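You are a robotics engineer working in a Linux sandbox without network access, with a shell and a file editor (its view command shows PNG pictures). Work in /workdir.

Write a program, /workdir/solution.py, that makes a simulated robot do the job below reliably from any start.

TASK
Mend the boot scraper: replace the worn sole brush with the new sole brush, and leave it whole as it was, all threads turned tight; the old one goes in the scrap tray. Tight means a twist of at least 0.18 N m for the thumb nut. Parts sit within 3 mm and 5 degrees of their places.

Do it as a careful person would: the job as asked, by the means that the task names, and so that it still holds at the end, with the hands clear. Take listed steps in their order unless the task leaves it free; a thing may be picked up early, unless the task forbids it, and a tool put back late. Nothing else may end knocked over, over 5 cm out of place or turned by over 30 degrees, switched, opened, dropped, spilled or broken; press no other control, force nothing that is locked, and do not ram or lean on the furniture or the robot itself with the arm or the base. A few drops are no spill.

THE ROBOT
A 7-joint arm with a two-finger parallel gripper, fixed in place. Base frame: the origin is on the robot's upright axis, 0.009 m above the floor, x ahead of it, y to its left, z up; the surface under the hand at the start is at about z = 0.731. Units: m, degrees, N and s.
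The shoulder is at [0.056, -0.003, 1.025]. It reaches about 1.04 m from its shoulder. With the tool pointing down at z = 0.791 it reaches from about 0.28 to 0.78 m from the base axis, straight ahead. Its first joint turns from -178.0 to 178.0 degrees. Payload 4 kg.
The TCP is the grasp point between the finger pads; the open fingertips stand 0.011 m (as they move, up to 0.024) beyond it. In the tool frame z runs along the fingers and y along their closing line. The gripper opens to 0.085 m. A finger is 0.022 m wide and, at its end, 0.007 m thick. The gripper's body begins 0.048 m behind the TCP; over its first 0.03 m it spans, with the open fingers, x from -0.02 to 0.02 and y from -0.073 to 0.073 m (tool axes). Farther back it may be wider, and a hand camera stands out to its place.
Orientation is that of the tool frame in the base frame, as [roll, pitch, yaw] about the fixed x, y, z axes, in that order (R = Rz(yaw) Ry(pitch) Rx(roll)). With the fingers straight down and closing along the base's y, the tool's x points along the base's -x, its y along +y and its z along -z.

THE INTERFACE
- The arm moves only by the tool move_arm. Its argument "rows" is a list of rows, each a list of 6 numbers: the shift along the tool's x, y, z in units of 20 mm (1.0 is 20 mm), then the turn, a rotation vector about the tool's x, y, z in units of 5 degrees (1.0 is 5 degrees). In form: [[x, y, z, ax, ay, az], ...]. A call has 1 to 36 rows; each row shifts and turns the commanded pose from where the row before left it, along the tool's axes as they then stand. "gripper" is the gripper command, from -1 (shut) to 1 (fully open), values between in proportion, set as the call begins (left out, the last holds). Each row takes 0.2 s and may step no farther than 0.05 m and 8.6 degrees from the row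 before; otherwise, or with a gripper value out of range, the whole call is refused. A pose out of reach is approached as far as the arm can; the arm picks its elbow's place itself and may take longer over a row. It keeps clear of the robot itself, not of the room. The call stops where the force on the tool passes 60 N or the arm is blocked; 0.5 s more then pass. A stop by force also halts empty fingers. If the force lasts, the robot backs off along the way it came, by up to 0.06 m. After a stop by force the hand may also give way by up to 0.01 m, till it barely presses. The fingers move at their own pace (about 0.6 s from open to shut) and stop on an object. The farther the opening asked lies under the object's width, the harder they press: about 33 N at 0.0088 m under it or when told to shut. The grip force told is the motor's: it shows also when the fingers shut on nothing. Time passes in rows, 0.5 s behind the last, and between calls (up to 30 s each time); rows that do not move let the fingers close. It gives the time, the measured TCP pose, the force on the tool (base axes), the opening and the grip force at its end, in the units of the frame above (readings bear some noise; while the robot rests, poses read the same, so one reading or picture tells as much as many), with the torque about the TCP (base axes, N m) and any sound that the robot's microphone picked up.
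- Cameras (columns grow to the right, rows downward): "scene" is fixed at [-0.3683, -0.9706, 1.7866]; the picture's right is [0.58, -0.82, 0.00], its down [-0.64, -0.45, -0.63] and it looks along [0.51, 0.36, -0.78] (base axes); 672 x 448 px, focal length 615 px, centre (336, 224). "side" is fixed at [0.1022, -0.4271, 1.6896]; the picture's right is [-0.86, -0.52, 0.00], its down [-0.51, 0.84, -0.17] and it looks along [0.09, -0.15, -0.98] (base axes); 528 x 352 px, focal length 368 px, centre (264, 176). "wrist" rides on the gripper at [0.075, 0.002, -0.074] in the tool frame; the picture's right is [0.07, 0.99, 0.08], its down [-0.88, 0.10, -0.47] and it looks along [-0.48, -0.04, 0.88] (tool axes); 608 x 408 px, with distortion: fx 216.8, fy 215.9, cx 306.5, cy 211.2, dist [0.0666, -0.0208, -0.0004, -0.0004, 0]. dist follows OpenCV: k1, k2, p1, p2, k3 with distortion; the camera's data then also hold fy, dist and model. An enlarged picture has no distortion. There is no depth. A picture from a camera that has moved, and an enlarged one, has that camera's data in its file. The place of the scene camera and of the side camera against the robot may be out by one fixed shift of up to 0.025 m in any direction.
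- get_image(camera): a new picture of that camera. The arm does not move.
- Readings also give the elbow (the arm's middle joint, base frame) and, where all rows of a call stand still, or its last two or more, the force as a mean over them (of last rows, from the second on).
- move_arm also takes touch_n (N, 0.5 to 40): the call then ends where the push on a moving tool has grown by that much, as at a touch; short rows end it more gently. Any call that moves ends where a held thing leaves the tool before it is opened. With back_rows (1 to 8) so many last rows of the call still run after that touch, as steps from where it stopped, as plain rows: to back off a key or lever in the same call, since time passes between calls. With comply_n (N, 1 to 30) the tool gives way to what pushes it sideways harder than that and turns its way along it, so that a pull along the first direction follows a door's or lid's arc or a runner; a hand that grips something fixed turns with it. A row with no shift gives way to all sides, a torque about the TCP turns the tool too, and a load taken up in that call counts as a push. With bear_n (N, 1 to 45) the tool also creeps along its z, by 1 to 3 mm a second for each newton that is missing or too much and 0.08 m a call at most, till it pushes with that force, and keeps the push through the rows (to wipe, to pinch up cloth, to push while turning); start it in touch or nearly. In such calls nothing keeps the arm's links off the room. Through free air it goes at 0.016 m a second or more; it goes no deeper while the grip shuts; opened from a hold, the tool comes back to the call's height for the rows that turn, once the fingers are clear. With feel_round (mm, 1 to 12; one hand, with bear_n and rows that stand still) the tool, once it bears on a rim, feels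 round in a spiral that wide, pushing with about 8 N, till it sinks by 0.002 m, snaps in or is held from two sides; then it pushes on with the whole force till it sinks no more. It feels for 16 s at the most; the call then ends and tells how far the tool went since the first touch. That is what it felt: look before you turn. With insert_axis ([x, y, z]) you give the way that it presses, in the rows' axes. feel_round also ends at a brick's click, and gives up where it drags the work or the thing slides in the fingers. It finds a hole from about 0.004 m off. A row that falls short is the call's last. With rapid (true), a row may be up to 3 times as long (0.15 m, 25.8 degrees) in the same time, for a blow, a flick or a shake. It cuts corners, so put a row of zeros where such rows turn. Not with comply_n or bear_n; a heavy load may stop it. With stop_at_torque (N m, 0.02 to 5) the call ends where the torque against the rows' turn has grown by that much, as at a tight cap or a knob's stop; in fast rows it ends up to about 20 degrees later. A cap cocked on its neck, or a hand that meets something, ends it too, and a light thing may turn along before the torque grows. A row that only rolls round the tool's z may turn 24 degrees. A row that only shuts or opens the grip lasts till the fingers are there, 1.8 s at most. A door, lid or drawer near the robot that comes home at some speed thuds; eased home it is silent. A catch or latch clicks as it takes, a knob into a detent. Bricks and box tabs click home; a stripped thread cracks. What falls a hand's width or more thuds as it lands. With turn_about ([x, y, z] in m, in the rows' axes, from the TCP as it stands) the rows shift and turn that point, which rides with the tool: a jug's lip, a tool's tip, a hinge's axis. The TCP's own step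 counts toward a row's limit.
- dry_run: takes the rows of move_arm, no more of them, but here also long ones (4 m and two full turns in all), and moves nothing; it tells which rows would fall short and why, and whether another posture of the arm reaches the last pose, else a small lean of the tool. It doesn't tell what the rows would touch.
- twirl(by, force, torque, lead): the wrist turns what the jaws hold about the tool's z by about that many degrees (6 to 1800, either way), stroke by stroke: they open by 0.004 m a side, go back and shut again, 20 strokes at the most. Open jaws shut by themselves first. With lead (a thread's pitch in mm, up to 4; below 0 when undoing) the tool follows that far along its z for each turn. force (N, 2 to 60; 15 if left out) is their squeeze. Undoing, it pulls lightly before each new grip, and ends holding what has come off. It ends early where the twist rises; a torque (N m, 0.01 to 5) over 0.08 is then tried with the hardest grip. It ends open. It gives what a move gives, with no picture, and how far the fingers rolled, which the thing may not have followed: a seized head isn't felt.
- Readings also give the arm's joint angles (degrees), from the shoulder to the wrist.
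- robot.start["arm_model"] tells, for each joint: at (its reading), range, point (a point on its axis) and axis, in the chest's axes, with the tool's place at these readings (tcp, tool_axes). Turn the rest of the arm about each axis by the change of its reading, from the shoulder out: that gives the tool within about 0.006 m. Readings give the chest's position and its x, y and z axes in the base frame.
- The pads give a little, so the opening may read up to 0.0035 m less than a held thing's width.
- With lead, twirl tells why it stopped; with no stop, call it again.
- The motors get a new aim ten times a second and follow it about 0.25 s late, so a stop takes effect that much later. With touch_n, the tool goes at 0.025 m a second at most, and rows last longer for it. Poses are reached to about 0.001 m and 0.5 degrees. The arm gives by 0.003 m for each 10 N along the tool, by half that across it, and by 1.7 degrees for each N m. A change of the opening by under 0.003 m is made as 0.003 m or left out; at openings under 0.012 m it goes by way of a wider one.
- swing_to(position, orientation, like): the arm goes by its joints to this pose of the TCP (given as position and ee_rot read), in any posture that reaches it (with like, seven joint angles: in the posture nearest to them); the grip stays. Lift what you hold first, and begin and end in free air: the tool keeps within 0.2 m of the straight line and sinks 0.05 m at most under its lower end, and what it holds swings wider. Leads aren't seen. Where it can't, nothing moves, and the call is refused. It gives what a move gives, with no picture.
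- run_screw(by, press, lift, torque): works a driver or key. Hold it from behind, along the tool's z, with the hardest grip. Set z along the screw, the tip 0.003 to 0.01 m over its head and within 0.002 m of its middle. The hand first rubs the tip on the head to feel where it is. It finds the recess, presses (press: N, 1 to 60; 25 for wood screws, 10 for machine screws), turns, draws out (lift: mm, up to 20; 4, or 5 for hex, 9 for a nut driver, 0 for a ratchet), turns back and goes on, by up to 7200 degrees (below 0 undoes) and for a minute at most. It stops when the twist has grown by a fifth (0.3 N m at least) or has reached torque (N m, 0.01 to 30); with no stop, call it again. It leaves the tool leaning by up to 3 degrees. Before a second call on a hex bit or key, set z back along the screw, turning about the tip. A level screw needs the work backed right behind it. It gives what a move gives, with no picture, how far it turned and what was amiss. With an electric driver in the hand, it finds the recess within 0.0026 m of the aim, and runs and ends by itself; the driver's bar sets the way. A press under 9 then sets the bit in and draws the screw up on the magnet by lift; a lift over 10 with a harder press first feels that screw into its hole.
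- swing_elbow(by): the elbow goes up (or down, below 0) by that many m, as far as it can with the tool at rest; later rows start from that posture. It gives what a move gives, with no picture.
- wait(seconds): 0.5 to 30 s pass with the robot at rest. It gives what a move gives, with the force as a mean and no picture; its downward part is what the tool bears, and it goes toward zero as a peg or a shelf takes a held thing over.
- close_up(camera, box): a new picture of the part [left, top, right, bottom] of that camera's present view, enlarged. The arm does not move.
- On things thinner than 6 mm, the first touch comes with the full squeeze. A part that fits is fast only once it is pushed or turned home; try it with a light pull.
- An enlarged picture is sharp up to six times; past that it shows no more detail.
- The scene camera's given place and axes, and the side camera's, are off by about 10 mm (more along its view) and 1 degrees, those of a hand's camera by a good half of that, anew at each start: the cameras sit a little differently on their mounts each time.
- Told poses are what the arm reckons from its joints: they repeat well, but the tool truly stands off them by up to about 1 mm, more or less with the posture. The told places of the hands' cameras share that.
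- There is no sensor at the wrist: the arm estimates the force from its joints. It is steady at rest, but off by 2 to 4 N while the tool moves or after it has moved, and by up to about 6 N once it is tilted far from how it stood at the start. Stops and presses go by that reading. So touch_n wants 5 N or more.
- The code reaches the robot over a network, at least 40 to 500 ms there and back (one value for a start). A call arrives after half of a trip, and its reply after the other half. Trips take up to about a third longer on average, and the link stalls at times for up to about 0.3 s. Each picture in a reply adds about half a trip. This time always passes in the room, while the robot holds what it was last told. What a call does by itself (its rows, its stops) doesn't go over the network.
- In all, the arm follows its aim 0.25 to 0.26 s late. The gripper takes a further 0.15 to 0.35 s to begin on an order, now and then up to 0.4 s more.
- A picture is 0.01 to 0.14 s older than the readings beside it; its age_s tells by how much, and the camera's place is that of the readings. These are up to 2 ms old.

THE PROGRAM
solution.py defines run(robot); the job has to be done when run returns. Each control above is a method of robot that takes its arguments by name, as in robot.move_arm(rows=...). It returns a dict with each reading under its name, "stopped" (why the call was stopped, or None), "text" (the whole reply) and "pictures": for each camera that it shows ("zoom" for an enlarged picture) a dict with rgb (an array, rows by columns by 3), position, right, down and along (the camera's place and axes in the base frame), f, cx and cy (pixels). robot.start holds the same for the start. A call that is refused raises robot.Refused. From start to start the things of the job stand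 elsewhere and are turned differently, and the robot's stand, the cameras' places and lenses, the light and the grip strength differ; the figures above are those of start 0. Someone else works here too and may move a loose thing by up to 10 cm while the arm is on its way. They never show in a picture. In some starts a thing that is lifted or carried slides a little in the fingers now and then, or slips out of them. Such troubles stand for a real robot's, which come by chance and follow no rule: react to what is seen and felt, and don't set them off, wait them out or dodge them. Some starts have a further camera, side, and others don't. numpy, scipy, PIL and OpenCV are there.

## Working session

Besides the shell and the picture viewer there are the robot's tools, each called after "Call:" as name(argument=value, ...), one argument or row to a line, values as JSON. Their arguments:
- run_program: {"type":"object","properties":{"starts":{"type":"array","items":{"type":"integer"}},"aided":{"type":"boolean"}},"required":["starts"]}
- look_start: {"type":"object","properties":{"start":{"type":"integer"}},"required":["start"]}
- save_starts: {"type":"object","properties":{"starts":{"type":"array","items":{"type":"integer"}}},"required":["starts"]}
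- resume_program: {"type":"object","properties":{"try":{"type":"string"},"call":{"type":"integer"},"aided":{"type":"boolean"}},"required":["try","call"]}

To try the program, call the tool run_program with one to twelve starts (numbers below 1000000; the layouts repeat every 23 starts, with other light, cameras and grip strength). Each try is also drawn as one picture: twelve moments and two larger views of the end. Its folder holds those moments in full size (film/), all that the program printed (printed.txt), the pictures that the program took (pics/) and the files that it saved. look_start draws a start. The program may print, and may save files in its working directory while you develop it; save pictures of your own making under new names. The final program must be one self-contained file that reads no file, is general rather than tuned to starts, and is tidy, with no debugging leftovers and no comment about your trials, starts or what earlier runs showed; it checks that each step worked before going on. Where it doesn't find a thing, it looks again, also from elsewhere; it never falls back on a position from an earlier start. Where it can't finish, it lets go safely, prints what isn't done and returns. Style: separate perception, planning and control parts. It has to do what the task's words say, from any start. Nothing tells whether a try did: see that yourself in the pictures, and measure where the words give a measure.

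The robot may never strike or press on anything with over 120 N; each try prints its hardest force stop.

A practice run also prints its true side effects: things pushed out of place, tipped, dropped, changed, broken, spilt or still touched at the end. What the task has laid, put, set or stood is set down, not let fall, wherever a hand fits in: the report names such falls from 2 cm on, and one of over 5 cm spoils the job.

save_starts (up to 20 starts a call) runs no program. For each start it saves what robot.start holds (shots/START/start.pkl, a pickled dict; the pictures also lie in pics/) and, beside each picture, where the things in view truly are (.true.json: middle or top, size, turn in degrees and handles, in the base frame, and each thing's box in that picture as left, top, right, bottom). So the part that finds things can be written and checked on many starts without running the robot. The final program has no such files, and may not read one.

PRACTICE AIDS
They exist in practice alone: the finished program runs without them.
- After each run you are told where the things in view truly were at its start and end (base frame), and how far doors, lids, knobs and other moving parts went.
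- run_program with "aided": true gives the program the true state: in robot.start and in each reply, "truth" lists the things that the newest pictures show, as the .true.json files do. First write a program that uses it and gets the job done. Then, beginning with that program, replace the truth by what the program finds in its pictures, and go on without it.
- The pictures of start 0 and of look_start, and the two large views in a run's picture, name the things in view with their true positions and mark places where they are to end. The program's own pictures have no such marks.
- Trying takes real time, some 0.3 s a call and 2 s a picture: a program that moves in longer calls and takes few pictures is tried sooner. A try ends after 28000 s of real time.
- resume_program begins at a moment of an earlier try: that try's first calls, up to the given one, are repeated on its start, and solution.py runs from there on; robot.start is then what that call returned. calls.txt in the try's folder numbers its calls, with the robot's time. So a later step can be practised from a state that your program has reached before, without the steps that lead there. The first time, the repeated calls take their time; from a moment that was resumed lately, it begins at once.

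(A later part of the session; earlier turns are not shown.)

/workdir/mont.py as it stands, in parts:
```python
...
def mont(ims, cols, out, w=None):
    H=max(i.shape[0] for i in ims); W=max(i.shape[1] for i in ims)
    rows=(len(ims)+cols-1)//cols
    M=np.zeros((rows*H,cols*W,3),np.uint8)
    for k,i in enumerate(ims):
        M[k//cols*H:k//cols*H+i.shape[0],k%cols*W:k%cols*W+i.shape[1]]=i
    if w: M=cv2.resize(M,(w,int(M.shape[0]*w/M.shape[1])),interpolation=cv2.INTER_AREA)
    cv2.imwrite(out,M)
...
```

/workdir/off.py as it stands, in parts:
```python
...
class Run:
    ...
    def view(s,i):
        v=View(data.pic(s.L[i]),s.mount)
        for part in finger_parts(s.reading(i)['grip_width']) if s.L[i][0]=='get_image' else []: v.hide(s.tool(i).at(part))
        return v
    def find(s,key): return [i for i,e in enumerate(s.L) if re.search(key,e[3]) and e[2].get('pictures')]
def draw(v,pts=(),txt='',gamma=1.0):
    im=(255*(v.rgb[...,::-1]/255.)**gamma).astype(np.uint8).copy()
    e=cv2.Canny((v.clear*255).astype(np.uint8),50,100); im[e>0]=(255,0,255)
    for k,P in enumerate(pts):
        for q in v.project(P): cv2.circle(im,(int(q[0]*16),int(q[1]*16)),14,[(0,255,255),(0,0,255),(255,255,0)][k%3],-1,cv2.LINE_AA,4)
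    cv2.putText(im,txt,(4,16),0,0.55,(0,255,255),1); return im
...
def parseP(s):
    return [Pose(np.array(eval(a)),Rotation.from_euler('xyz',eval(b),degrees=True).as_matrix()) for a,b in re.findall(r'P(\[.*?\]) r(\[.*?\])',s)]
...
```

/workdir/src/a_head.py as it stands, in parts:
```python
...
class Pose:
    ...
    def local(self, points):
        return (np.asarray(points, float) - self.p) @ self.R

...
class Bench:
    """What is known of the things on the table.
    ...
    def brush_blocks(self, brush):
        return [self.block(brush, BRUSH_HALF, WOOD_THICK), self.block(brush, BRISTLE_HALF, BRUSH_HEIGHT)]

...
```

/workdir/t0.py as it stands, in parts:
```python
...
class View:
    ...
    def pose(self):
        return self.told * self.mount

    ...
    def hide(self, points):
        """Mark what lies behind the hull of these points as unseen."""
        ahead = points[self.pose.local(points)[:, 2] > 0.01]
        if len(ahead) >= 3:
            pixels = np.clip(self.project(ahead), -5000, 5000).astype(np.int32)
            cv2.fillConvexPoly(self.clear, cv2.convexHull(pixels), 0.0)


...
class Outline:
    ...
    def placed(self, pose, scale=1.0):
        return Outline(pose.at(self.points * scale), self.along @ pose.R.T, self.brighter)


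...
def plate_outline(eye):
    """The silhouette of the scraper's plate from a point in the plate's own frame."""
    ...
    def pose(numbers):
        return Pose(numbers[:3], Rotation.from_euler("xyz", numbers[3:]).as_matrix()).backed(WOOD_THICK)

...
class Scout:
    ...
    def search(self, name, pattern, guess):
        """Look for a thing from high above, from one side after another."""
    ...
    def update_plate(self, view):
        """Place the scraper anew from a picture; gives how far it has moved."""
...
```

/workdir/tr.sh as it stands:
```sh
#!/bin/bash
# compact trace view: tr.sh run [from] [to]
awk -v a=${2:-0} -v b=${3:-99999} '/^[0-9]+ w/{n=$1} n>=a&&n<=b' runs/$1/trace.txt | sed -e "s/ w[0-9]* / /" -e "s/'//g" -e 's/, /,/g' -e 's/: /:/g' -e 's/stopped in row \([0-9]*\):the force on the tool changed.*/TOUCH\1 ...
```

Call:
run_program(
  starts=[7,12,14,18,13,15,16,22,17,20,21,10],
  aided=true,
)

```text
start 7: the program ran to its end; ended at 1272 s after 458 calls; force stops 0; side effects: none; picture: runs/018_start7/film.png
truly, at the start (base frame, m): boot scraper middle [0.256, -0.642, 0.791], turned -156.0 degrees; new sole brush middle [0.05, -0.705, 0.764], turned -126.0 degrees; thumb nut middle [0.215, -0.552, 0.778], turned 82.0 degrees; thumb nut middle [0.297, -0.733, 0.777], turned -156.0 degrees; worn sole brush middle [0.256, -0.642, 0.771], turned -156.0 degrees; scrap tray top [0.388, -0.484, 0.746], turned -138.0 degrees; long stud middle [0.498, -0.228, 0.765], turned -167.0 degrees; short stud middle [0.542, -0.218, 0.763], turned -167.0 degrees; short stud middle [0.586, -0.208, 0.763], turned -167.0 degrees; stud holder middle [0.586, -0.208, 0.75], turned -167.0 degrees; cricket shoe middle [0.72, -0.297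, 0.84], turned -139.0 degrees; long stud middle [0.63, -0.198, 0.765], turned -167.0 degrees
truly, at the end (base frame, m): boot scraper middle [0.248, -0.627, 0.791], turned -156.0 degrees; new sole brush middle [0.247, -0.627, 0.771], turned -156.0 degrees; thumb nut middle [0.208, -0.536, 0.777], turned 138.0 degrees; thumb nut middle [0.288, -0.718, 0.777], turned -86.0 degrees; worn sole brush middle [0.388, -0.486, 0.767], turned -138.0 degrees; scrap tray top [0.388, -0.484, 0.746], turned -138.0 degrees; scrap tray middle [0.388, -0.484, 0.756], turned -138.0 degrees; nozzle middle [0.013, -0.881, 0.779], turned -169.0 degrees; leaflet middle [0.519, -0.82, 0.869], turned -129.0 degrees; long stud middle [0.498, -0.228, 0.765], turned -167.0 degrees
Could not leave the scraper where it stood: the scraper did not slide back.
Could not leave the scraper where it stood: the scraper did not slide back.
Could not leave the scraper where it stood: the scraper did not slide back.
Could not leave the scraper where it stood: the scraper did not slide back.
Could not leave the scraper where it stood: the scraper did not slide back.
Could not leave the scraper where it stood: the scraper did not slide back.
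Not done: leave the scraper where it stood.
wall 1172 s, 459 calls

start 12: the program ran to its end; ended at 1724 s after 506 calls; force stops 0; side effects: none; picture: runs/018_start12/film.png
truly, at the start (base frame, m): boot scraper middle [0.197, -0.65, 0.781], turned -139.0 degrees; new sole brush middle [-0.015, -0.709, 0.753], turned -128.0 degrees; thumb nut middle [0.131, -0.575, 0.767], turned -139.0 degrees; thumb nut middle [0.263, -0.725, 0.769], turned -67.0 degrees; worn sole brush middle [0.197, -0.65, 0.761], turned -139.0 degrees; scrap tray top [0.329, -0.508, 0.736], turned -136.0 degrees; scrap tray middle [0.329, -0.508, 0.745], turned -136.0 degrees; long stud middle [0.506, -0.329, 0.755], turned -121.0 degrees; short stud middle [0.529, -0.29, 0.752], turned -121.0 degrees
truly, at the end (base frame, m): boot scraper middle [0.186, -0.636, 0.781], turned -139.0 degrees; new sole brush middle [0.186, -0.635, 0.761], turned -138.0 degrees; thumb nut middle [0.119, -0.56, 0.767], turned -97.0 degrees; thumb nut middle [0.252, -0.711, 0.767], turned 4.0 degrees; worn sole brush middle [0.331, -0.511, 0.757], turned -136.0 degrees; scrap tray top [0.329, -0.508, 0.736], turned -136.0 degrees; scrap tray middle [0.329, -0.508, 0.745], turned -136.0 degrees; nozzle middle [-0.067, -0.892, 0.766], turned -168.0 degrees; drip cup middle [-0.239, -0.794, 0.741], turned -86.0 degrees; leaflet middle [0.362, -0.917, 0.855], turned -149.0 degrees
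Could not seat the new brush on the studs: the thing slipped out of the fingers.
Could not leave the scraper where it stood: the scraper did not slide back.
Could not leave the scraper where it stood: the scraper did not slide back.
Could not leave the scraper where it stood: the scraper did not slide back.
Could not leave the scraper where it stood: the scraper did not slide back.
Could not leave the scraper where it stood: the scraper did not slide back.
Could not leave the scraper where it stood: the scraper did not slide back.
Not done: leave the scraper where it stood.
wall 1574 s, 507 calls

start 14: the program ran to its end; ended at 868 s after 302 calls; force stops 0; side effects: none; picture: runs/018_start14/film.png
truly, at the start (base frame, m): boot scraper middle [0.524, -0.42, 0.789], turned -121.0 degrees; new sole brush middle [0.403, -0.606, 0.761], turned -86.0 degrees; thumb nut middle [0.438, -0.367, 0.777], turned 63.0 degrees; thumb nut middle [0.61, -0.472, 0.777], turned -6.0 degrees; worn sole brush middle [0.524, -0.42, 0.769], turned -121.0 degrees; scrap tray top [0.547, -0.22, 0.744], turned -120.0 degrees; long stud middle [0.565, 0.022, 0.763], turned -86.0 degrees; short stud middle [0.562, 0.067, 0.76], turned -86.0 degrees; short stud middle [0.559, 0.111, 0.76], turned -86.0 degrees; stud holder middle [0.559, 0.111, 0.748], turned -86.0 degrees; long stud middle [0.556, 0.156, 0.763], turned -86.0 degrees; cricket shoe middle [0.701, 0.121, 0.838], turned -103.0 degrees
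truly, at the end (base frame, m): boot scraper middle [0.517, -0.415, 0.789], turned -121.0 degrees; new sole brush middle [0.405, -0.605, 0.761], turned -86.0 degrees; thumb nut middle [0.471, -0.3, 0.757], turned -72.0 degrees; thumb nut middle [0.641, -0.405, 0.757], turned -51.0 degrees; worn sole brush middle [0.546, -0.219, 0.765], turned -120.0 degrees; scrap tray top [0.547, -0.22, 0.744], turned -120.0 degrees; nozzle middle [0.444, -0.704, 0.776], turned -46.0 degrees; drip cup middle [0.35, -0.784, 0.748], turned -123.0 degrees; air tube middle [0.498, -0.78, 0.815], turned -111.0 degrees
Could not find the things: the new brush was not found.
Could not seat the new brush on the studs: the new brush does not stay in one place.
Could not seat the new brush on the studs: the new brush does not stay in one place.
Could not seat the new brush on the studs: the scraper is not where it was.
Could not seat the new brush on the studs: the new brush does not stay in one place.
Could not seat the new brush on the studs: the new brush was not found.
Could not seat the new brush on the studs: the new brush was not found.
Not done: seat the new brush on the studs; screw the far thumb nut tight; screw the near thumb nut tight; leave the scraper where it stood.
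wall 704 s, 303 calls

start 18: the program ran to its end; ended at 1579 s after 491 calls; force stops 0; side effects: none; picture: runs/018_start18/film.png
truly, at the start (base frame, m): boot scraper middle [0.537, -0.429, 0.792], turned -95.0 degrees; new sole brush middle [0.417, -0.615, 0.766], turned -88.0 degrees; thumb nut middle [0.442, -0.421, 0.779], turned -95.0 degrees; thumb nut middle [0.631, -0.437, 0.779], turned -95.0 degrees; worn sole brush middle [0.537, -0.429, 0.773], turned -95.0 degrees; scrap tray top [0.492, -0.225, 0.749], turned -96.0 degrees; scrap tray middle [0.492, -0.225, 0.758], turned -96.0 degrees; long stud middle [0.442, 0.005, 0.768], turned -69.0 degrees; short stud middle [0.426, 0.047, 0.766], turned -69.0 degrees
truly, at the end (base frame, m): boot scraper middle [0.528, -0.427, 0.792], turned -94.0 degrees; new sole brush middle [0.528, -0.428, 0.773], turned -94.0 degrees; thumb nut middle [0.434, -0.42, 0.779], turned 108.0 degrees; thumb nut middle [0.623, -0.434, 0.779], turned 3.0 degrees; worn sole brush middle [0.492, -0.225, 0.769], turned -96.0 degrees; scrap tray top [0.492, -0.225, 0.749], turned -96.0 degrees; scrap tray middle [0.492, -0.225, 0.758], turned -96.0 degrees; nozzle middle [0.483, -0.762, 0.78], turned -59.0 degrees; leaflet middle [0.787, -0.494, 0.877], turned -92.0 degrees; air tube middle [0.528, -0.827, 0.82], turned -93.0 degrees; long stud middle [0.442, 0.005, 0.768], turned -69.0 degrees; drip cup middle [0.45, -0.848, 0.753], turned -54.0 degrees
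Could not screw the near thumb nut tight: the thread did not take the thumb nut.
Could not leave the scraper where it stood: the scraper did not slide back.
Could not leave the scraper where it stood: the scraper did not slide back.
Could not leave the scraper where it stood: the scraper did not slide back.
Could not leave the scraper where it stood: the scraper did not slide back.
Could not leave the scraper where it stood: the scraper did not slide back.
Could not leave the scraper where it stood: the scraper did not slide back.
Not done: leave the scraper where it stood.
wall 1516 s, 492 calls

start 13: the program ran to its end; ended at 1119 s after 311 calls; force stops 0; side effects: none; picture: runs/018_start13/film.png
truly, at the start (base frame, m): boot scraper middle [0.32, 0.47, 0.793], turned -38.0 degrees; new sole brush middle [0.612, 0.406, 0.767], turned -46.0 degrees; thumb nut middle [0.261, 0.395, 0.78], turned 92.0 degrees; thumb nut middle [0.378, 0.545, 0.78], turned -38.0 degrees; worn sole brush middle [0.32, 0.47, 0.774], turned -38.0 degrees; scrap tray top [0.186, 0.625, 0.75], turned -37.0 degrees; scrap tray middle [0.186, 0.625, 0.759], turned -37.0 degrees; long stud middle [-0.062, 0.724, 0.769], turned 1.0 degrees
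truly, at the end (base frame, m): boot scraper middle [0.319, 0.47, 0.793], turned -38.0 degrees; new sole brush middle [0.319, 0.47, 0.774], turned -38.0 degrees; thumb nut middle [0.26, 0.395, 0.78], turned -6.0 degrees; thumb nut middle [0.378, 0.545, 0.78], turned 42.0 degrees; worn sole brush middle [0.186, 0.625, 0.771], turned -37.0 degrees; scrap tray top [0.186, 0.625, 0.75], turned -37.0 degrees; scrap tray middle [0.186, 0.625, 0.759], turned -37.0 degrees; leaflet middle [0.463, 0.778, 0.876], turned -49.0 degrees; drip cup middle [0.627, 0.25, 0.755], turned -49.0 degrees; nozzle middle [0.67, 0.32, 0.78], turned 13.0 degrees; air tube middle [0.717, 0.37, 0.821], turned -89.0 degrees
Could not seat the new brush on the studs: the brush is not where it should be.
Could not seat the new brush on the studs: the scraper is not where it was.
Could not seat the new brush on the studs: the scraper is not where it was.
The boot scraper is mended.
wall 1065 s, 312 calls

start 15: the program ran to its end; ended at 1057 s after 196 calls; force stops 0; side effects: none; picture: runs/018_start15/film.png
truly, at the start (base frame, m): boot scraper middle [0.511, 0.309, 0.785], turned -60.0 degrees; new sole brush middle [0.722, 0.202, 0.758], turned 129.0 degrees; thumb nut middle [0.425, 0.259, 0.772], turned -60.0 degrees; thumb nut middle [0.598, 0.36, 0.773], turned -14.0 degrees; worn sole brush middle [0.511, 0.309, 0.766], turned -60.0 degrees; scrap tray top [0.43, 0.518, 0.74], turned -64.0 degrees; scrap tray middle [0.43, 0.518, 0.75], turned -64.0 degrees
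truly, at the end (base frame, m): boot scraper middle [0.511, 0.309, 0.785], turned -60.0 degrees; new sole brush middle [0.511, 0.31, 0.766], turned 120.0 degrees; thumb nut middle [0.425, 0.259, 0.772], turned -33.0 degrees; thumb nut middle [0.597, 0.36, 0.772], turned 10.0 degrees; worn sole brush middle [0.429, 0.519, 0.762], turned -65.0 degrees; scrap tray top [0.43, 0.518, 0.74], turned -64.0 degrees; scrap tray middle [0.43, 0.518, 0.75], turned -64.0 degrees; nozzle middle [0.777, 0.089, 0.773], turned -62.0 degrees; air tube middle [0.85, 0.087, 0.811], turned -113.0 degrees
The boot scraper is mended.
wall 978 s, 197 calls

start 16: the program ran to its end; ended at 1141 s after 379 calls; force stops 0; side effects: none; picture: runs/018_start16/film.png
truly, at the start (base frame, m): boot scraper middle [0.546, -0.427, 0.79], turned -79.0 degrees; new sole brush middle [0.568, -0.631, 0.763], turned 81.0 degrees; thumb nut middle [0.45, -0.446, 0.776], turned -79.0 degrees; thumb nut middle [0.641, -0.409, 0.776], turned 6.0 degrees; worn sole brush middle [0.546, -0.427, 0.771], turned -79.0 degrees; scrap tray top [0.571, -0.201, 0.746], turned -99.0 degrees
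truly, at the end (base frame, m): boot scraper middle [0.546, -0.427, 0.79], turned -79.0 degrees; new sole brush middle [0.545, -0.427, 0.771], turned 101.0 degrees; thumb nut middle [0.465, -0.517, 0.759], turned -128.0 degrees; thumb nut middle [0.627, -0.34, 0.759], turned -40.0 degrees; worn sole brush middle [0.571, -0.2, 0.767], turned -100.0 degrees; scrap tray top [0.571, -0.201, 0.746], turned -99.0 degrees; scrap tray middle [0.571, -0.201, 0.755], turned -99.0 degrees; nozzle middle [0.566, -0.797, 0.778], turned -46.0 degrees; drip cup middle [0.494, -0.844, 0.75], turned -139.0 degrees; leaflet middle [0.882, -0.419, 0.877], turned -99.0 degrees; air tube middle [0.675, -0.823, 0.817], turned -127.0 degrees
Could not seat the new brush on the studs: the scraper is not where it was.
Could not seat the new brush on the studs: the scraper is not where it was.
Could not seat the new brush on the studs: the scraper is not where it was.
Could not seat the new brush on the studs: the scraper is not where it was.
Could not seat the new brush on the studs: the scraper is not where it was.
Could not seat the new brush on the studs: the scraper is not where it was.
Not done: seat the new brush on the studs; screw the far thumb nut tight; screw the near thumb nut tight; leave the scraper where it stood.
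wall 965 s, 380 calls

start 22: the program ran to its end; ended at 927 s after 310 calls; force stops 0; side effects: none; picture: runs/018_start22/film.png
truly, at the start (base frame, m): boot scraper middle [0.519, -0.342, 0.781], turned -94.0 degrees; new sole brush middle [0.486, -0.549, 0.753], turned 95.0 degrees; thumb nut middle [0.418, -0.334, 0.768], turned -151.0 degrees; thumb nut middle [0.62, -0.349, 0.769], turned -9.0 degrees; worn sole brush middle [0.519, -0.342, 0.761], turned -94.0 degrees; scrap tray top [0.526, -0.134, 0.735], turned -104.0 degrees
truly, at the end (base frame, m): boot scraper middle [0.519, -0.342, 0.781], turned -94.0 degrees; new sole brush middle [0.517, -0.379, 0.765], turned -95.0 degrees; thumb nut middle [0.424, -0.259, 0.749], turned 67.0 degrees; thumb nut middle [0.614, -0.423, 0.749], turned -162.0 degrees; worn sole brush middle [0.526, -0.135, 0.757], turned -104.0 degrees; scrap tray top [0.526, -0.134, 0.735], turned -104.0 degrees; scrap tray middle [0.526, -0.134, 0.745], turned -104.0 degrees; nozzle middle [0.572, -0.621, 0.767], turned -129.0 degrees; drip cup middle [0.466, -0.671, 0.74], turned -97.0 degrees; air tube middle [0.574, -0.743, 0.806], turned -117.0 degrees; leaflet middle [0.852, -0.237, 0.86], turned -92.0 degrees
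Could not seat the new brush on the studs: the scraper is not where it was.
Could not seat the new brush on the studs: the scraper is not where it was.
Could not seat the new brush on the studs: the scraper is not where it was.
Could not seat the new brush on the studs: the thing slipped out of the fingers.
Could not seat the new brush on the studs: the brush is not where it should be.
Could not seat the new brush on the studs: the brush is not where it should be.
Not done: seat the new brush on the studs; screw the far thumb nut tight; screw the near thumb nut tight; leave the scraper where it stood.
wall 808 s, 311 calls

start 17: the program ran to its end; ended at 297 s after 107 calls; force stops 0; side effects: none; picture: runs/018_start17/film.png
truly, at the start (base frame, m): boot scraper middle [0.54, -0.365, 0.782], turned -114.0 degrees; new sole brush middle [0.506, -0.565, 0.755], turned -109.0 degrees; thumb nut middle [0.45, -0.325, 0.771], turned -148.0 degrees; thumb nut middle [0.629, -0.405, 0.77], turned 131.0 degrees; worn sole brush middle [0.54, -0.365, 0.763], turned -114.0 degrees; scrap tray top [0.588, -0.156, 0.738], turned -107.0 degrees; scrap tray middle [0.588, -0.156, 0.748], turned -107.0 degrees
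truly, at the end (base frame, m): boot scraper middle [0.54, -0.365, 0.782], turned -114.0 degrees; new sole brush middle [0.506, -0.565, 0.755], turned -109.0 degrees; thumb nut middle [0.479, -0.261, 0.751], turned 58.0 degrees; thumb nut middle [0.629, -0.405, 0.77], turned 131.0 degrees; worn sole brush middle [0.54, -0.365, 0.763], turned -114.0 degrees; scrap tray top [0.588, -0.156, 0.738], turned -107.0 degrees; scrap tray middle [0.588, -0.156, 0.748], turned -107.0 degrees; long stud middle [0.545, 0.069, 0.757], turned -104.0 degrees
Could not take off the near thumb nut: the thing slipped out of the fingers.
Could not take off the near thumb nut: the thumb nut was not where it had been left.
Could not take off the near thumb nut: the thumb nut was not where it had been left.
Could not take off the near thumb nut: the thumb nut was not where it had been left.
Could not take off the near thumb nut: the thumb nut was not where it had been left.
Could not take off the near thumb nut: the thumb nut was not where it had been left.
Not done: take off the near thumb nut; take off the far thumb nut; lay the worn brush in the scrap tray; seat the new brush on the studs; screw the far thumb nut tight; screw the near thumb nut tight; leave the scraper where it stood.
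wall 232 s, 108 calls

start 20: the program ran to its end; ended at 1171 s after 249 calls; force stops 0; side effects: none; picture: runs/018_start20/film.png
truly, at the start (base frame, m): boot scraper middle [0.447, 0.447, 0.787], turned -91.0 degrees; new sole brush middle [0.633, 0.21, 0.76], turned 85.0 degrees; thumb nut middle [0.351, 0.448, 0.774], turned 134.0 degrees; thumb nut middle [0.543, 0.446, 0.774], turned -91.0 degrees; worn sole brush middle [0.447, 0.447, 0.768], turned -91.0 degrees; scrap tray top [0.46, 0.64, 0.743], turned -89.0 degrees
truly, at the end (base frame, m): boot scraper middle [0.447, 0.447, 0.787], turned -91.0 degrees; new sole brush middle [0.446, 0.446, 0.768], turned 89.0 degrees; thumb nut middle [0.351, 0.447, 0.774], turned -8.0 degrees; thumb nut middle [0.543, 0.446, 0.774], turned -46.0 degrees; worn sole brush middle [0.462, 0.64, 0.764], turned -90.0 degrees; scrap tray top [0.46, 0.64, 0.743], turned -89.0 degrees; scrap tray middle [0.46, 0.64, 0.753], turned -89.0 degrees; nozzle middle [0.615, 0.132, 0.777], turned -33.0 degrees; air tube middle [0.608, 0.065, 0.815], turned -67.0 degrees; leaflet middle [0.8, 0.514, 0.866], turned -87.0 degrees; drip cup middle [0.442, -0.018, 0.749], turned -42.0 degrees
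Could not screw the far thumb nut tight: no touch was felt.
Could not screw the far thumb nut tight: the thumb nut was not where it had been left.
The boot scraper is mended.
wall 1141 s, 250 calls

start 21: the program ran to its end; ended at 861 s after 193 calls; force stops 0; side effects: none; picture: runs/018_start21/film.png
truly, at the start (base frame, m): boot scraper middle [0.366, 0.523, 0.788], turned 7.0 degrees; new sole brush middle [0.549, 0.53, 0.76], turned 10.0 degrees; thumb nut middle [0.379, 0.422, 0.775], turned -17.0 degrees; thumb nut middle [0.353, 0.623, 0.774], turned 7.0 degrees; worn sole brush middle [0.366, 0.523, 0.768], turned 7.0 degrees; scrap tray top [0.142, 0.516, 0.742], turned 12.0 degrees; scrap tray middle [0.142, 0.516, 0.752], turned 12.0 degrees; long stud middle [-0.068, 0.387, 0.761], turned -10.0 degrees; short stud middle [-0.112, 0.395, 0.758], turned -10.0 degrees
truly, at the end (base frame, m): boot scraper middle [0.366, 0.523, 0.788], turned 8.0 degrees; new sole brush middle [0.367, 0.523, 0.768], turned 7.0 degrees; thumb nut middle [0.38, 0.422, 0.774], turned -35.0 degrees; thumb nut middle [0.353, 0.623, 0.774], turned -4.0 degrees; worn sole brush middle [0.143, 0.516, 0.764], turned 12.0 degrees; scrap tray top [0.142, 0.516, 0.742], turned 12.0 degrees; scrap tray middle [0.142, 0.516, 0.752], turned 12.0 degrees; leaflet middle [0.386, 0.849, 0.875], turned -2.0 degrees; nozzle middle [0.663, 0.64, 0.775], turned -40.0 degrees; drip cup middle [0.714, 0.553, 0.746], turned 21.0 degrees; long stud middle [-0.068, 0.387, 0.761], turned -10.0 degrees; air tube middle [0.727, 0.66, 0.813], turned -29.0 degrees
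The boot scraper is mended.
wall 804 s, 194 calls

start 10: the program ran to its end; ended at 1975 s after 449 calls; force stops 0; side effects: none; picture: runs/018_start10/film.png
truly, at the start (base frame, m): boot scraper middle [0.514, -0.496, 0.776], turned -72.0 degrees; new sole brush middle [0.472, -0.733, 0.75], turned -88.0 degrees; thumb nut middle [0.425, -0.525, 0.765], turned 143.0 degrees; thumb nut middle [0.604, -0.468, 0.765], turned 104.0 degrees; worn sole brush middle [0.514, -0.496, 0.758], turned -72.0 degrees; scrap tray top [0.562, -0.262, 0.734], turned -116.0 degrees
truly, at the end (base frame, m): boot scraper middle [0.515, -0.496, 0.776], turned -72.0 degrees; new sole brush middle [0.515, -0.496, 0.758], turned -72.0 degrees; thumb nut middle [0.425, -0.525, 0.763], turned 44.0 degrees; thumb nut middle [0.605, -0.467, 0.763], turned 63.0 degrees; worn sole brush middle [0.562, -0.261, 0.754], turned -115.0 degrees; scrap tray top [0.562, -0.262, 0.734], turned -116.0 degrees; scrap tray middle [0.562, -0.262, 0.743], turned -116.0 degrees; leaflet middle [0.818, -0.518, 0.867], turned -104.0 degrees; nozzle middle [0.557, -0.8, 0.766], turned -144.0 degrees; drip cup middle [0.417, -0.838, 0.738], turned -138.0 degrees
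Could not seat the new brush on the studs: the scraper is not where it was.
Could not seat the new brush on the studs: the thing slipped out of the fingers.
Could not screw the far thumb nut tight: the arm did not get to its pose (stopped in row 4: the force on the tool changed by as much as was asked; the commanded pose now lies on the row's line, as far along as the tool got).
Could not screw the far thumb nut tight: the thumb nut was not where it had been left.
Could not screw the far thumb nut tight: the thumb nut did not come off.
Could not screw the near thumb nut tight: the thread did not take the thumb nut.
The boot scraper is mended.
wall 1797 s, 450 calls
```

```bash
cd /workdir && n=$(grep -n "put_scraper_back" runs/018_start7/trace.txt | head -1 | cut -d: -f2 | cut -d' ' -f1); W=170 ./tr.sh 018_start7 $n $((n+24)) | grep -v "TRUE\|fly\|settle\|set_opening"; grep "slide_scraper/send" runs/018_start{7,12,14,18}/trace.txt | awk -F: '{c[$1]++} c[$1]<=2' | cut -c1-260
```

```text
209 check_plate/look_down/look_past/look
## update_plate P[0.2255,-0.5932,0.7422] r[0.0,0.0,-66.0] 0.8417 P[0.2256,-0.593,0.7422] r[0.0,0.0,-65.42]
210 slide_scraper/learn_colours/look
## way P[0.2256,-0.593,0.7499] r[0.0,0.0,-65.42] P[0.258,-0.642,0.7499] r[0.0,0.0,-65.42] P[-0.1131,0.0,0.0259] r[180.0,-45.0,0.0] 0.0504 0.0229
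213 slide_scraper/grip_brush/creep/send {rows:12,touch_n:8} t944.0 [0.1786,-0.4901,0.7762] [-180.0,-44.8,-65.6] F[0.4,2.2,0.0] w0.0664 g0.0 
214 slide_scraper/grip_brush/look
## match [0.6261,0.2438,-0.1055,-0.068,0.0604]
217 slide_scraper/send {rows:14,touch_n:25} t949.0 [0.1937,-0.5098,0.7746] [-179.8,-44.7,-66.2] F[3.9,-3.8,-1.8] w0.0504 g40.7 TOUCH9
219 slide_scraper/release/send {rows:8} t953.1 [0.1736,-0.4786,0.8181] [-180.0,-45.3,-65.3] F[-0.1,2.3,-1.2] w0.0671 g0.0 
222 check_plate/look_down/look_past/look
## update_plate P[0.238,-0.6107,0.7422] r[0.0,0.0,-66.0] 0.8393 P[0.2391,-0.6107,0.7422] r[0.0,0.0,-66.31]
223 slide_scraper/learn_colours/look
## way P[0.2391,-0.6107,0.7499] r[0.0,0.0,-66.31] P[0.2551,-0.64,0.7499] r[0.0,0.0,-66.31] P[-0.107,0.0,0.027] r[180.0,-25.0,0.0] 0.0504 1.0089
226 slide_scraper/grip_brush/creep/send {rows:15,touch_n:8} t964.6 [0.1957,-0.5124,0.7771] [-180.0,-25.0,-66.2] F[-0.6,2.3,-0.5] w0.0671 g0.0 
227 slide_scraper/grip_brush/look
## match [0.575,0.0693,-0.0631,-0.1064,0.0025]
230 slide_scraper/send {rows:9,touch_n:25} t969.1 [0.1988,-0.5171,0.7765] [179.8,-25.0,-66.4] F[4.7,-6.8,-0.4] w0.0504 g40.4 TOUCH5
runs/018_start7/trace.txt:41 w45 remove_nut/take_nut/draw_scraper_in/slide_scraper/send move_arm {'rows': 16, 'touch_n': 25} t43.7 [0.1947, -0.5282, 0.7776] [180.0, -25.8, -65.1] F[6.6, -10.4, -0.6] M[-0.26, -0.36, 0.18] w0.0504 g40.8 j[-85, 42, -9, 113, -56, 
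runs/018_start7/trace.txt:217 w887 put_scraper_back/slide_scraper/send move_arm {'rows': 14, 'touch_n': 25} t949.0 [0.1937, -0.5098, 0.7746] [-179.8, -44.7, -66.2] F[3.9, -3.8, -1.8] M[-0.4, -0.24, -0.41] w0.0504 g40.7 j[-106, 54, -32, 131, -8, -42, 37] stoppe
runs/018_start12/trace.txt:41 w49 remove_nut/take_nut/draw_scraper_in/slide_scraper/send move_arm {'rows': 13, 'touch_n': 25} t55.0 [0.1173, -0.5534, 0.7661] [179.8, -25.7, -48.4] F[8.3, -8.8, 0.9] M[0.16, -0.21, -0.11] w0.0512 g28.4 j[-105, 47, -17, 105, -29,
runs/018_start12/trace.txt:265 w1258 put_scraper_back/slide_scraper/send move_arm {'rows': 11, 'touch_n': 25} t1340.0 [0.1213, -0.5601, 0.7634] [-179.4, -29.0, -48.9] F[-8.9, 12.7, 1.2] M[0.06, 0.06, -0.26] w0.0512 g28.1 j[-113, 51, -27, 105, -9, 8, 59] 
runs/018_start14/trace.txt:63 w68 remove_nut/take_nut/draw_scraper_in/slide_scraper/send move_arm {'rows': 6, 'touch_n': 25} t86.3 [0.4549, -0.3771, 0.774] [-180.0, -25.7, -31.8] F[10.4, -7.3, 0.5] M[-0.28, -0.13, 0.01] w0.0512 g29.0 j[-55, 43, -10, 113, -47, 
runs/018_start18/trace.txt:41 w42 remove_nut/take_nut/draw_scraper_in/slide_scraper/send move_arm {'rows': 5, 'touch_n': 25} t43.5 [0.4591, -0.4215, 0.7789] [-179.9, -25.6, -4.7] F[11.4, -2.7, 1.6] M[0.62, 0.37, -0.12] w0.0484 g39.7 j[-63, 47, -9, 97, -36, 24,
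runs/018_start18/trace.txt:250 w1234 put_scraper_back/slide_scraper/send move_arm {'rows': 2, 'touch_n': 25} t1240.5 [0.4573, -0.4211, 0.7789] [179.9, -29.9, -4.8] F[-13.3, 4.4, 5.5] M[-0.05, 0.26, -0.27] w0.0484 g39.5 j[-77, 51, -28, 100, -14, 15, 69] 
```

```bash
cd /workdir && cat > t7.py <<'E'
from off import *
ims=[]
for s in (13,16,22,10,15,21):
    r=Run(f'018_start{s}'); t=open(r.d+'/trace.txt').read(); b=Bench(); b.scale=r.scale; b.plate=r.plate
    i=r.find('lower_onto_studs/look_past')[0]; P=parseP(re.findall(r'## held brush.*',t[:t.index('\n%d w'%i)])[-1])[0]
    v=r.view(i)
    for k in b.brush_blocks(P): v.hide(k.points)
    print(s,re.search(r'## update_plate.*',t[t.index('\n%d w'%i):])[0][:150])
    ims.append(draw(v,[plate_outline(r.plate.local(v.pose.p)).placed(r.plate,r.scale).points],str(s)))
mont.mont(ims,3,'v/a.png',1500)
E
python3 t7.py
```

```text
13 ## update_plate P[0.3192, 0.4702, 0.7452] r[0.0, 0.0, 52.0] 0.5139 None
16 ## update_plate P[0.5463, -0.4277, 0.7411] r[0.0, 0.0, 11.0] 0.4622 None
22 ## update_plate P[0.5202, -0.3402, 0.7306] r[0.0, 0.0, -4.0] 0.5324 None
10 ## update_plate P[0.5146, -0.4953, 0.7296] r[0.0, 0.0, 18.0] 0.5017 None
15 ## update_plate P[0.5084, 0.3094, 0.7351] r[0.0, 0.0, 30.0] 0.5468 P[0.5101, 0.3095, 0.7351] r[0.0, 0.0, 30.1]
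21 ## update_plate P[0.3657, 0.5231, 0.7373] r[0.0, 0.0, 98.0] 0.5817 P[0.3661, 0.523, 0.7373] r[0.0, 0.0, 97.48]
```

View /workdir/v/a.png

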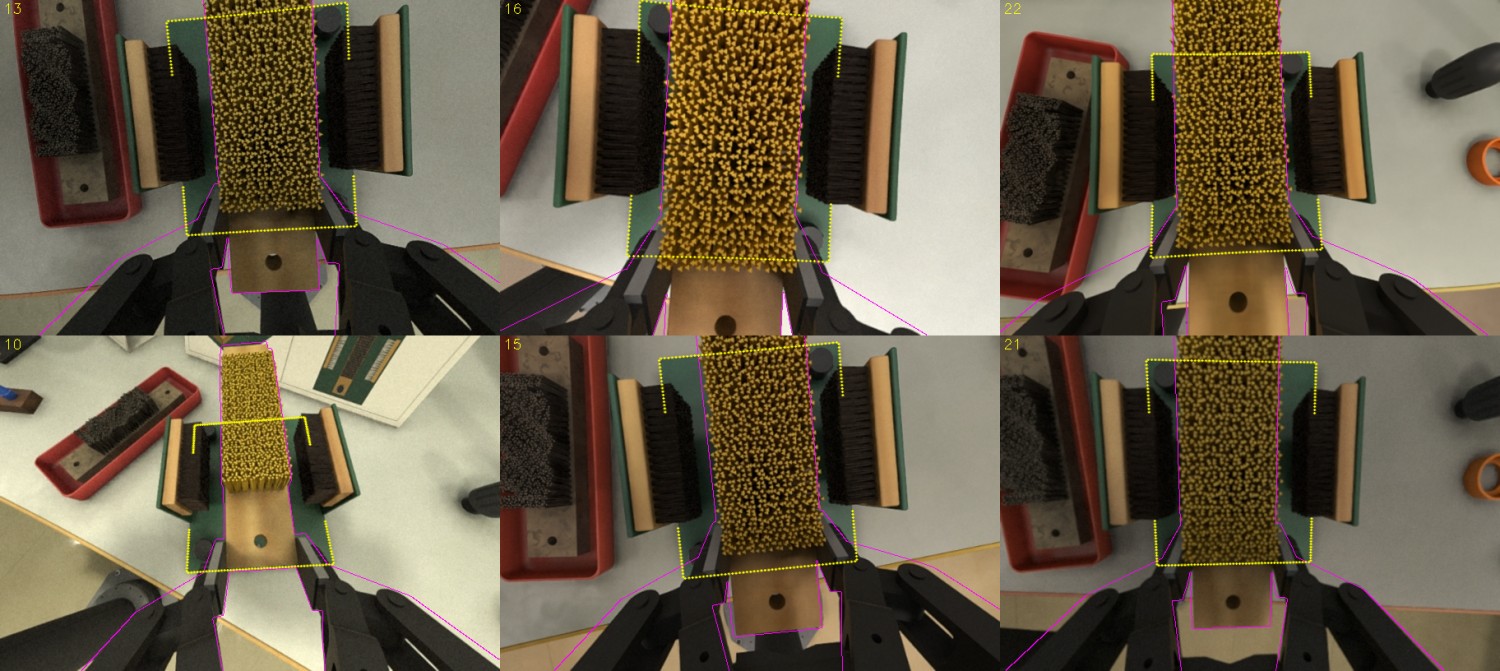

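```bash
cd /workdir && cat mkstate.py x_common.py | cut -c1-220; n=$(grep -B3 "slipped out" runs/018_start17/trace.txt | grep -o "^[0-9]* " | head -1); W=170 ./tr.sh 018_start17 $n $((n+16)) | grep -v "TRUE [bnws]\|settle\|set_opening"
```

```text
from off import *; import sys,pickle
R=Run(sys.argv[1]); st,T,pl,b=data.bench(int(sys.argv[1].split('start')[1])%23)
s=dict(R.L[0][2]); w=dict(s['pictures']['wrist']); w['rgb']=w['rgb'][:8,:8]; s['pictures']={'wrist':w}; s.pop('truth',None)
tint=neutral_tint(R.view(R.find('search/look')[0])); z=R.plate.p[2]
t=lambda P:(P.p,P.R)
print('STATE=%r'%pickle.dumps(dict(start=s,mount=t(R.mount),scale=R.scale,plate=t(R.plate),tray=t(b.tray.at_height(z)),new=t(b.new_brush.at_height(z)),tint=tint)).hex())
def setup(robot, d):
    import sys; sys.path.insert(0,'/workdir')
    import pickle
    S=pickle.loads(bytes.fromhex(STATE))
    st=dict(robot.start); st['arm_model']=S['start']['arm_model']
    pl=Planner(S['start'])
    job=Job.__new__(Job)
    r=robot.get_image(camera='wrist'); robot.start=dict(robot.start,pictures=r['pictures'])
    job.planner=pl; job.arm=Arm(robot,pl); job.bench=b=Bench(); job.scout=Scout(job.arm,pl,b)
    job.arm.mount=Pose(*S['mount']); b.scale=S['scale']; b.plate=Pose(*S['plate']); b.tray=Pose(*S['tray']); b.new_brush=Pose(*S['new']); job.scout.tint=S['tint']
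    return job
def tb(robot,n='new sole brush'):
    r=robot.get_image(camera='wrist'); t=r['truth']; t=t['things'] if isinstance(t,dict) else t
    x=[x for x in t if x['name']==n]; print([(q['centre'],q['yaw'],q['tilt']) for q in x]); return x and x[0]
46 park_nut/send {rows:36} t198.3 [0.4495,-0.3252,0.8058] [-179.8,0.0,-79.9] F[1.0,1.0,0.2] w0.0276 g40.5 
47 park_nut/send {rows:14} t201.6 [0.4499,-0.324,0.8052] [179.9,0.0,-166.1] F[0.2,-0.3,-0.5] w0.0276 g40.8 
48 park_nut/send {rows:7} t203.6 [0.4794,-0.2594,0.8056] [179.9,0.0,-166.6] F[0.2,0.3,1.0] w0.0 g31.7 stopped in row 7:the held thing left the tool; the commanded pose is
Could not take off the near thumb nut:the thing slipped out of the fingers.
51 release/send {rows:7} t207.1 [0.4796,-0.2602,0.8456] [179.9,0.0,-166.6] F[-0.9,0.6,-0.2] w0.0 g31.8 
52 take_nut/draw_scraper_in/check_plate/look_down/fly/travel/rise/send {rows:2} t208.1 [0.4791,-0.2592,0.8837] [179.9,0.0,-166.6] F[-0.1,0.0,1.0] w0.0 g31.3 
53 take_nut/draw_scraper_in/check_plate/look_down/fly/travel/send {rows:21} t212.8 [0.4859,-0.3083,0.9128] [-179.9,-20.1,-37.4] F[-0.4,-0.5,0.5] w0.0 g31.3 
54 take_nut/draw_scraper_in/check_plate/look_down/look_past/look
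   TRUE thumb nut [0.479,-0.261,0.751] y58.0 t0 [0.742,0.761]
## update_plate P[0.5391,-0.3643,0.7339] r[0.0,0.0,-24.0] 0.7854 P[0.539,-0.3647,0.7339] r[0.0,0.0,-23.58]
55 take_nut/fly/travel/send {rows:6,gripper:0.082} t214.8 [0.4502,-0.3253,0.8839] [-180.0,0.0,-23.5] F[0.4,1.0,-0.2] w0.0456 g0.1 
56 take_nut/fly/travel/send {rows:5} t216.4 [0.45,-0.3253,0.8264] [-180.0,-0.1,-23.5] F[0.5,0.4,0.9] w0.0456 g0.2 
57 take_nut/check_nut/nut_top/zoom
## nut top [0.4501,-0.325,0.781] None
58 take_nut/check_nut/search_nut/fly/travel/rise/send {rows:2} t217.5 [0.4498,-0.3251,0.8847] [-180.0,-0.1,-23.5] F[1.4,0.3,-0.4] w0.0456 g0.0 
59 take_nut/check_nut/search_nut/fly/travel/send {rows:7} t219.5 [0.427,-0.2869,1.0406] [-179.9,-19.9,-39.7] F[-0.7,-0.8,0.3] w0.0456 g0.1 
60 take_nut/check_nut/search_nut/zoom
## search nut [0.4501,-0.325,0.781] [0.4772,-0.2632,0.7756]
Could not take off the near thumb nut:the thumb nut was not where it had been left.
```

```bash
cd /workdir && n=$(grep -B1 "no touch was felt" runs/018_start20/trace.txt | grep -o "^[0-9]* " | head -1); W=170 ./tr.sh 018_start20 $((n-7)) $((n+3)) | grep -v "TRUE [bnws]\|settle\|set_opening"; grep -h "## on stud\|## pulled\|## stud tip" runs/018_start*/trace.txt | sed -e 's/, /,/g' -e 's/0\.0/./g' | tr '\n' ' ' | sed 's/## stud tip/\n/g' | cut -c1-200
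```

```text
143 start_nut/held_nut/nut_top/zoom
   TRUE thumb nut [0.542,0.376,0.757] y122.0 t0 [0.747,0.766]
## nut top [0.5409,0.3764,0.7647] [0.541,0.3767,0.7653]
144 start_nut/rise/send {rows:8} t508.3 [0.5409,0.3765,0.8248] [179.9,0.0,33.3] F[1.2,1.1,0.1] w0.0273 g40.7 
145 start_nut/send {rows:7} t510.3 [0.5542,0.4495,0.8248] [179.9,0.0,33.3] F[-0.2,-0.9,0.8] w0.0273 g40.6 
146 start_nut/send {rows:25} t515.9 [0.5547,0.45,0.8249] [179.8,-0.1,-167.5] F[0.5,-0.5,0.1] w0.0273 g41.3 
147 start_nut/stud_tip/zoom
   TRUE thumb nut [0.554,0.45,0.808] y-79.0 t0 [0.798,0.817]
## stud tip [0.5431,0.4471,0.7718] [0.5426,0.446,0.7718] in hand [-0.0002,-0.0002,0.009]
148 start_nut/send {rows:6} t517.9 [0.5428,0.4464,0.8062] [179.8,-0.1,-167.0] F[1.1,0.0,0.4] w0.0273 g40.7 
149 start_nut/touch_down/send {rows:17,touch_n:6} t521.9 [0.5431,0.4461,0.7961] [179.9,0.0,-167.1] F[2.3,-0.4,5.9] w0.0273 g41.1 
Could not screw the far thumb nut tight:no touch was felt.
151 send {rows:21,touch_n:6} t524.0 [0.5431,0.446,0.7961] [179.8,0.1,-167.1] F[1.3,-0.2,1.3] w0.0273 g40.6 TOUCH3

 [0.6022,-0.4675,0.7623] [0.6024,-0.4661,0.7623] in hand [-.001,-.006,.09] ## on stud [.004,-.005,-.057] [.003,-.008,.055] 
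 [0.6016,-0.4665,0.7623] [0.6027,-0.4657,0.7623] in hand [.006,-.008,.09] ## on stud [.,-.007,-.022] [.006,-.006,.09] ## pulled . from -.032 
 [0.4237,-0.5238,0.7623] [0.4237,-0.5227,0.7623] in hand [.004,-.006,.09] ## on stud [-.,-.004,-.053] [.003,-.006,.057] 
 [0.4236,-0.5236,0.7623] [0.4237,-0.5231,0.7623] in hand [.01,-.007,.09] ## on stud [.001,.,-.014] [.011,-.006,.09] ## pulled . from -.027 
 [0.239,-0.6912,0.7661] [0.2396,-0.6905,0.7661] in hand [-.002,.001,.09] ## on stud [.004,.001,-.015] [-.005,.003,.09] ## pulled . from -.02 
 [0.1072,-0.5403,0.7661] [0.1072,-0.5398,0.7661] in hand [.,.004,.09] ## on stud [-.,-.005,-.005] [.007,.003,.09] ## pulled . from -.017 
 [0.3783,0.5454,0.7784] [0.3776,0.5452,0.7784] in hand [-.002,.002,.09] ## on stud [.002,.002,-.033] [-.015,.001,.09] ## pulled . from -.042 
 [0.2604,0.3945,0.7784] [0.2603,0.3953,0.7784] in hand [.004,.002,.09] ## on stud [-.001,.012,-.01] [.003,-.,.09] ## pulled . from -.04 
 [0.5965,0.3595,0.7697] [0.5963,0.3602,0.7697] in hand [-.,.001,.09] ## on stud [.005,.002,-.013] [.001,.002,.09] ## pulled . from -.021 
 [0.4242,0.2596,0.7697] [0.4242,0.2595,0.7697] in hand [.006,.,.09] ## on stud [.008,-.004,-.025] [-.002,.006,.09] ## pulled . from -.037 
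 [0.6257,-0.435,0.778] [0.6247,-0.4349,0.778] in hand [-.013,.002,.09] ## on stud [.005,-.,-.027] [-.026,.004,.09] ## pulled .001 from -.038 
 [0.4352,-0.4197,0.778] [0.4356,-0.4184,0.778] in hand [-.014,.004,.09] ## on stud [-.001,.002,-.027] [-.038,.005,.09] 
 [0.435,-0.4191,0.778] [0.4355,-0.4179,0.778] in hand [-.001,.006,.09] ## on stud [.004,-.005,-.014] [-.005,.004,.09] ## pulled .001 from -.026 
 [0.5431,0.4471,0.7718] [0.5426,0.446,0.7718] in hand [-.002,-.002,.09] 
 [0.543,0.4468,0.7718] [0.5424,0.4458,0.7718] in hand [-.006,-.004,.09] ## on stud [.007,-.001,-.03] [-.002,-.002,.09] ## pulled .001 from -.042 
 [0.3503,0.4477,0.7718] [0.3502,0.448,0.7718] in hand [-.,.002,.09] ## on stud [.001,.002,-.031] [-.001,-.003,.09] ## pulled . from -.043 
 [0.3524,0.6232,0.7726] [0.352,0.6224,0.7726] in hand [.001,.005,.09] ## on stud [-.,-.001,-.033] [-.01,.004,.09] ## pulled .001 from -.048 
 [0.3791,0.4221,0.7726] [0.3784,0.4224,0.7726] in hand [.007,.003,.09] ## on stud [-.004,-.004,-.027] [-.005,.003,.09] ## pulled . from -.046 
 [0.2668,-0.6837,0.7766] [0.2673,-0.6825,0.7766] in hand [.004,-.005,.09] ## on stud [-.004,-.003,-.029] [.006,-.004,.09] ## pulled . from -.038 
 [0.1842,-0.5034,0.7766] [0.1839,-0.5023,0.7766] in hand [.006,-.004,.09] ## on stud [-.002,-.001,-.028] [.005,-.001,.09] ## pulled . from -.039 
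```

```bash
cd /workdir && n=$(grep -B1 "far thumb nut tight: the arm" runs/018_start10/trace.txt | grep -o "^[0-9]* " | head -1); W=200 ./tr.sh 018_start10 $((n-3)) $((n+62)) | grep  "twirl\|Could\|touch_down\|park_nut/rise\|search nut\|TRUE thumb nut .0.6" | sed -e 's/{by:-720.*} //' -e 's/remove_nut.<genexpr>.twirl//' | head -34
```

```text
294 start_nut/touch_down/send {rows:17,touch_n:6} t777.1 [0.6033,-0.4663,0.784] [-180.0,0.1,109.1] F[-0.3,0.0,0.5] w0.0259 g38.2 TOUCH15
   TRUE thumb nut [0.604,-0.467,0.77] y5.0 t0 [0.761,0.779]
296 park_nut/rise/send {rows:6,touch_n:8} t778.8 [0.6033,-0.4663,0.7836] [-180.0,0.1,109.1] F[0.6,-0.7,-1.0] w0.0256 g37.6 TOUCH4
Could not screw the far thumb nut tight:the arm did not get to its pose (TOUCH4
## search nut [0.5811,-0.4025,0.7554] [0.6017,-0.465,0.7899]
Could not screw the far thumb nut tight:the thumb nut was not where it had been left.
323  twirl t877.6 [0.6033,-0.4664,0.7897] [179.5,-0.3,107.3] F[-0.78,0.35,-1.14] w0.0392 g0.1  EXTRA [fingers rolled:-630.0,strokes:5]
324  twirl t953.5 [0.6035,-0.4676,0.7911] [179.7,-0.4,103.9] F[0.72,-0.54,-0.59] w0.0396 g0.0  EXTRA [fingers rolled:-720.0,strokes:5]
325  twirl t1016.8 [0.6033,-0.4671,0.7944] [180.0,-0.1,-22.1] F[-0.93,-0.67,-1.08] w0.0403 g0.0 it turns too hard,or the strokes slip,
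326  twirl t1052.4 [0.6038,-0.4673,0.7952] [179.9,0.2,12.5] F[-0.73,-0.62,-1.44] w0.04 g0.1 it turns too hard,or the strokes slip,at a
327  twirl t1084.1 [0.6038,-0.4671,0.7957] [179.5,-0.4,-23.2] F[-0.75,-1.43,-1.85] w0.0392 g0.1 it turns too hard,or the strokes slip,
328  twirl t1117.1 [0.6038,-0.4672,0.7966] [179.4,-0.3,-26.0] F[-0.55,-0.76,0.06] w0.0403 g0.0 it turns too hard,or the strokes slip,a
329  twirl t1151.4 [0.6034,-0.467,0.7972] [179.6,-0.6,-21.5] F[0.05,-0.78,-0.08] w0.0392 g0.0 it turns too hard,or the strokes slip,at
330  twirl t1219.0 [0.6029,-0.4667,0.7991] [179.1,0.6,113.9] F[0.67,-1.26,-1.66] w0.0396 g0.1  EXTRA [fingers rolled:-680.0,strokes:5]
Could not screw the far thumb nut tight:the thumb nut did not come off.
   TRUE thumb nut [0.604,-0.467,0.77] y7.0 t0 [0.761,0.779]
345  twirl t1301.7 [0.6034,-0.4671,0.7899] [179.8,0.0,113.7] F[-0.55,-0.41,-2.22] w0.04 g0.1  EXTRA [fingers rolled:-640.0,strokes:5]
346  twirl t1346.8 [0.6029,-0.4673,0.7901] [179.9,-0.1,9.1] F[-0.16,-0.19,-1.48] w0.0396 g0.1 it turns too hard,or the strokes slip,at
347  twirl t1381.9 [0.6036,-0.4667,0.7907] [179.7,0.1,38.4] F[0.12,-1.71,-1.15] w0.0407 g0.0 it turns too hard,or the strokes slip,at 
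348  twirl t1443.7 [0.6017,-0.4687,0.7978] [179.7,0.4,115.8] F[0.7,-0.7,-1.7] w0.0259 g37.5 it has come off its thread and is still he
349 remove_nut/park_nut/rise/send {rows:2,touch_n:8} t1444.7 [0.6018,-0.4686,0.802] [179.7,0.4,115.8] F[1.7,-0.6,-1.1] w0.0259 g37.6 
352 remove_nut/park_nut/touch_down/send {rows:11,touch_n:7} t1454.2 [0.5798,-0.4022,0.7695] [179.9,0.2,-12.6] F[-0.2,-2.2,3.2] w0.0259 g38.2 
353 remove_nut/park_nut/touch_down/send {rows:15,touch_n:6} t1456.0 [0.5797,-0.402,0.7695] [179.9,0.3,-12.6] F[-0.6,-0.5,2.3] w0.0259 g37.5 TOUCH6
```

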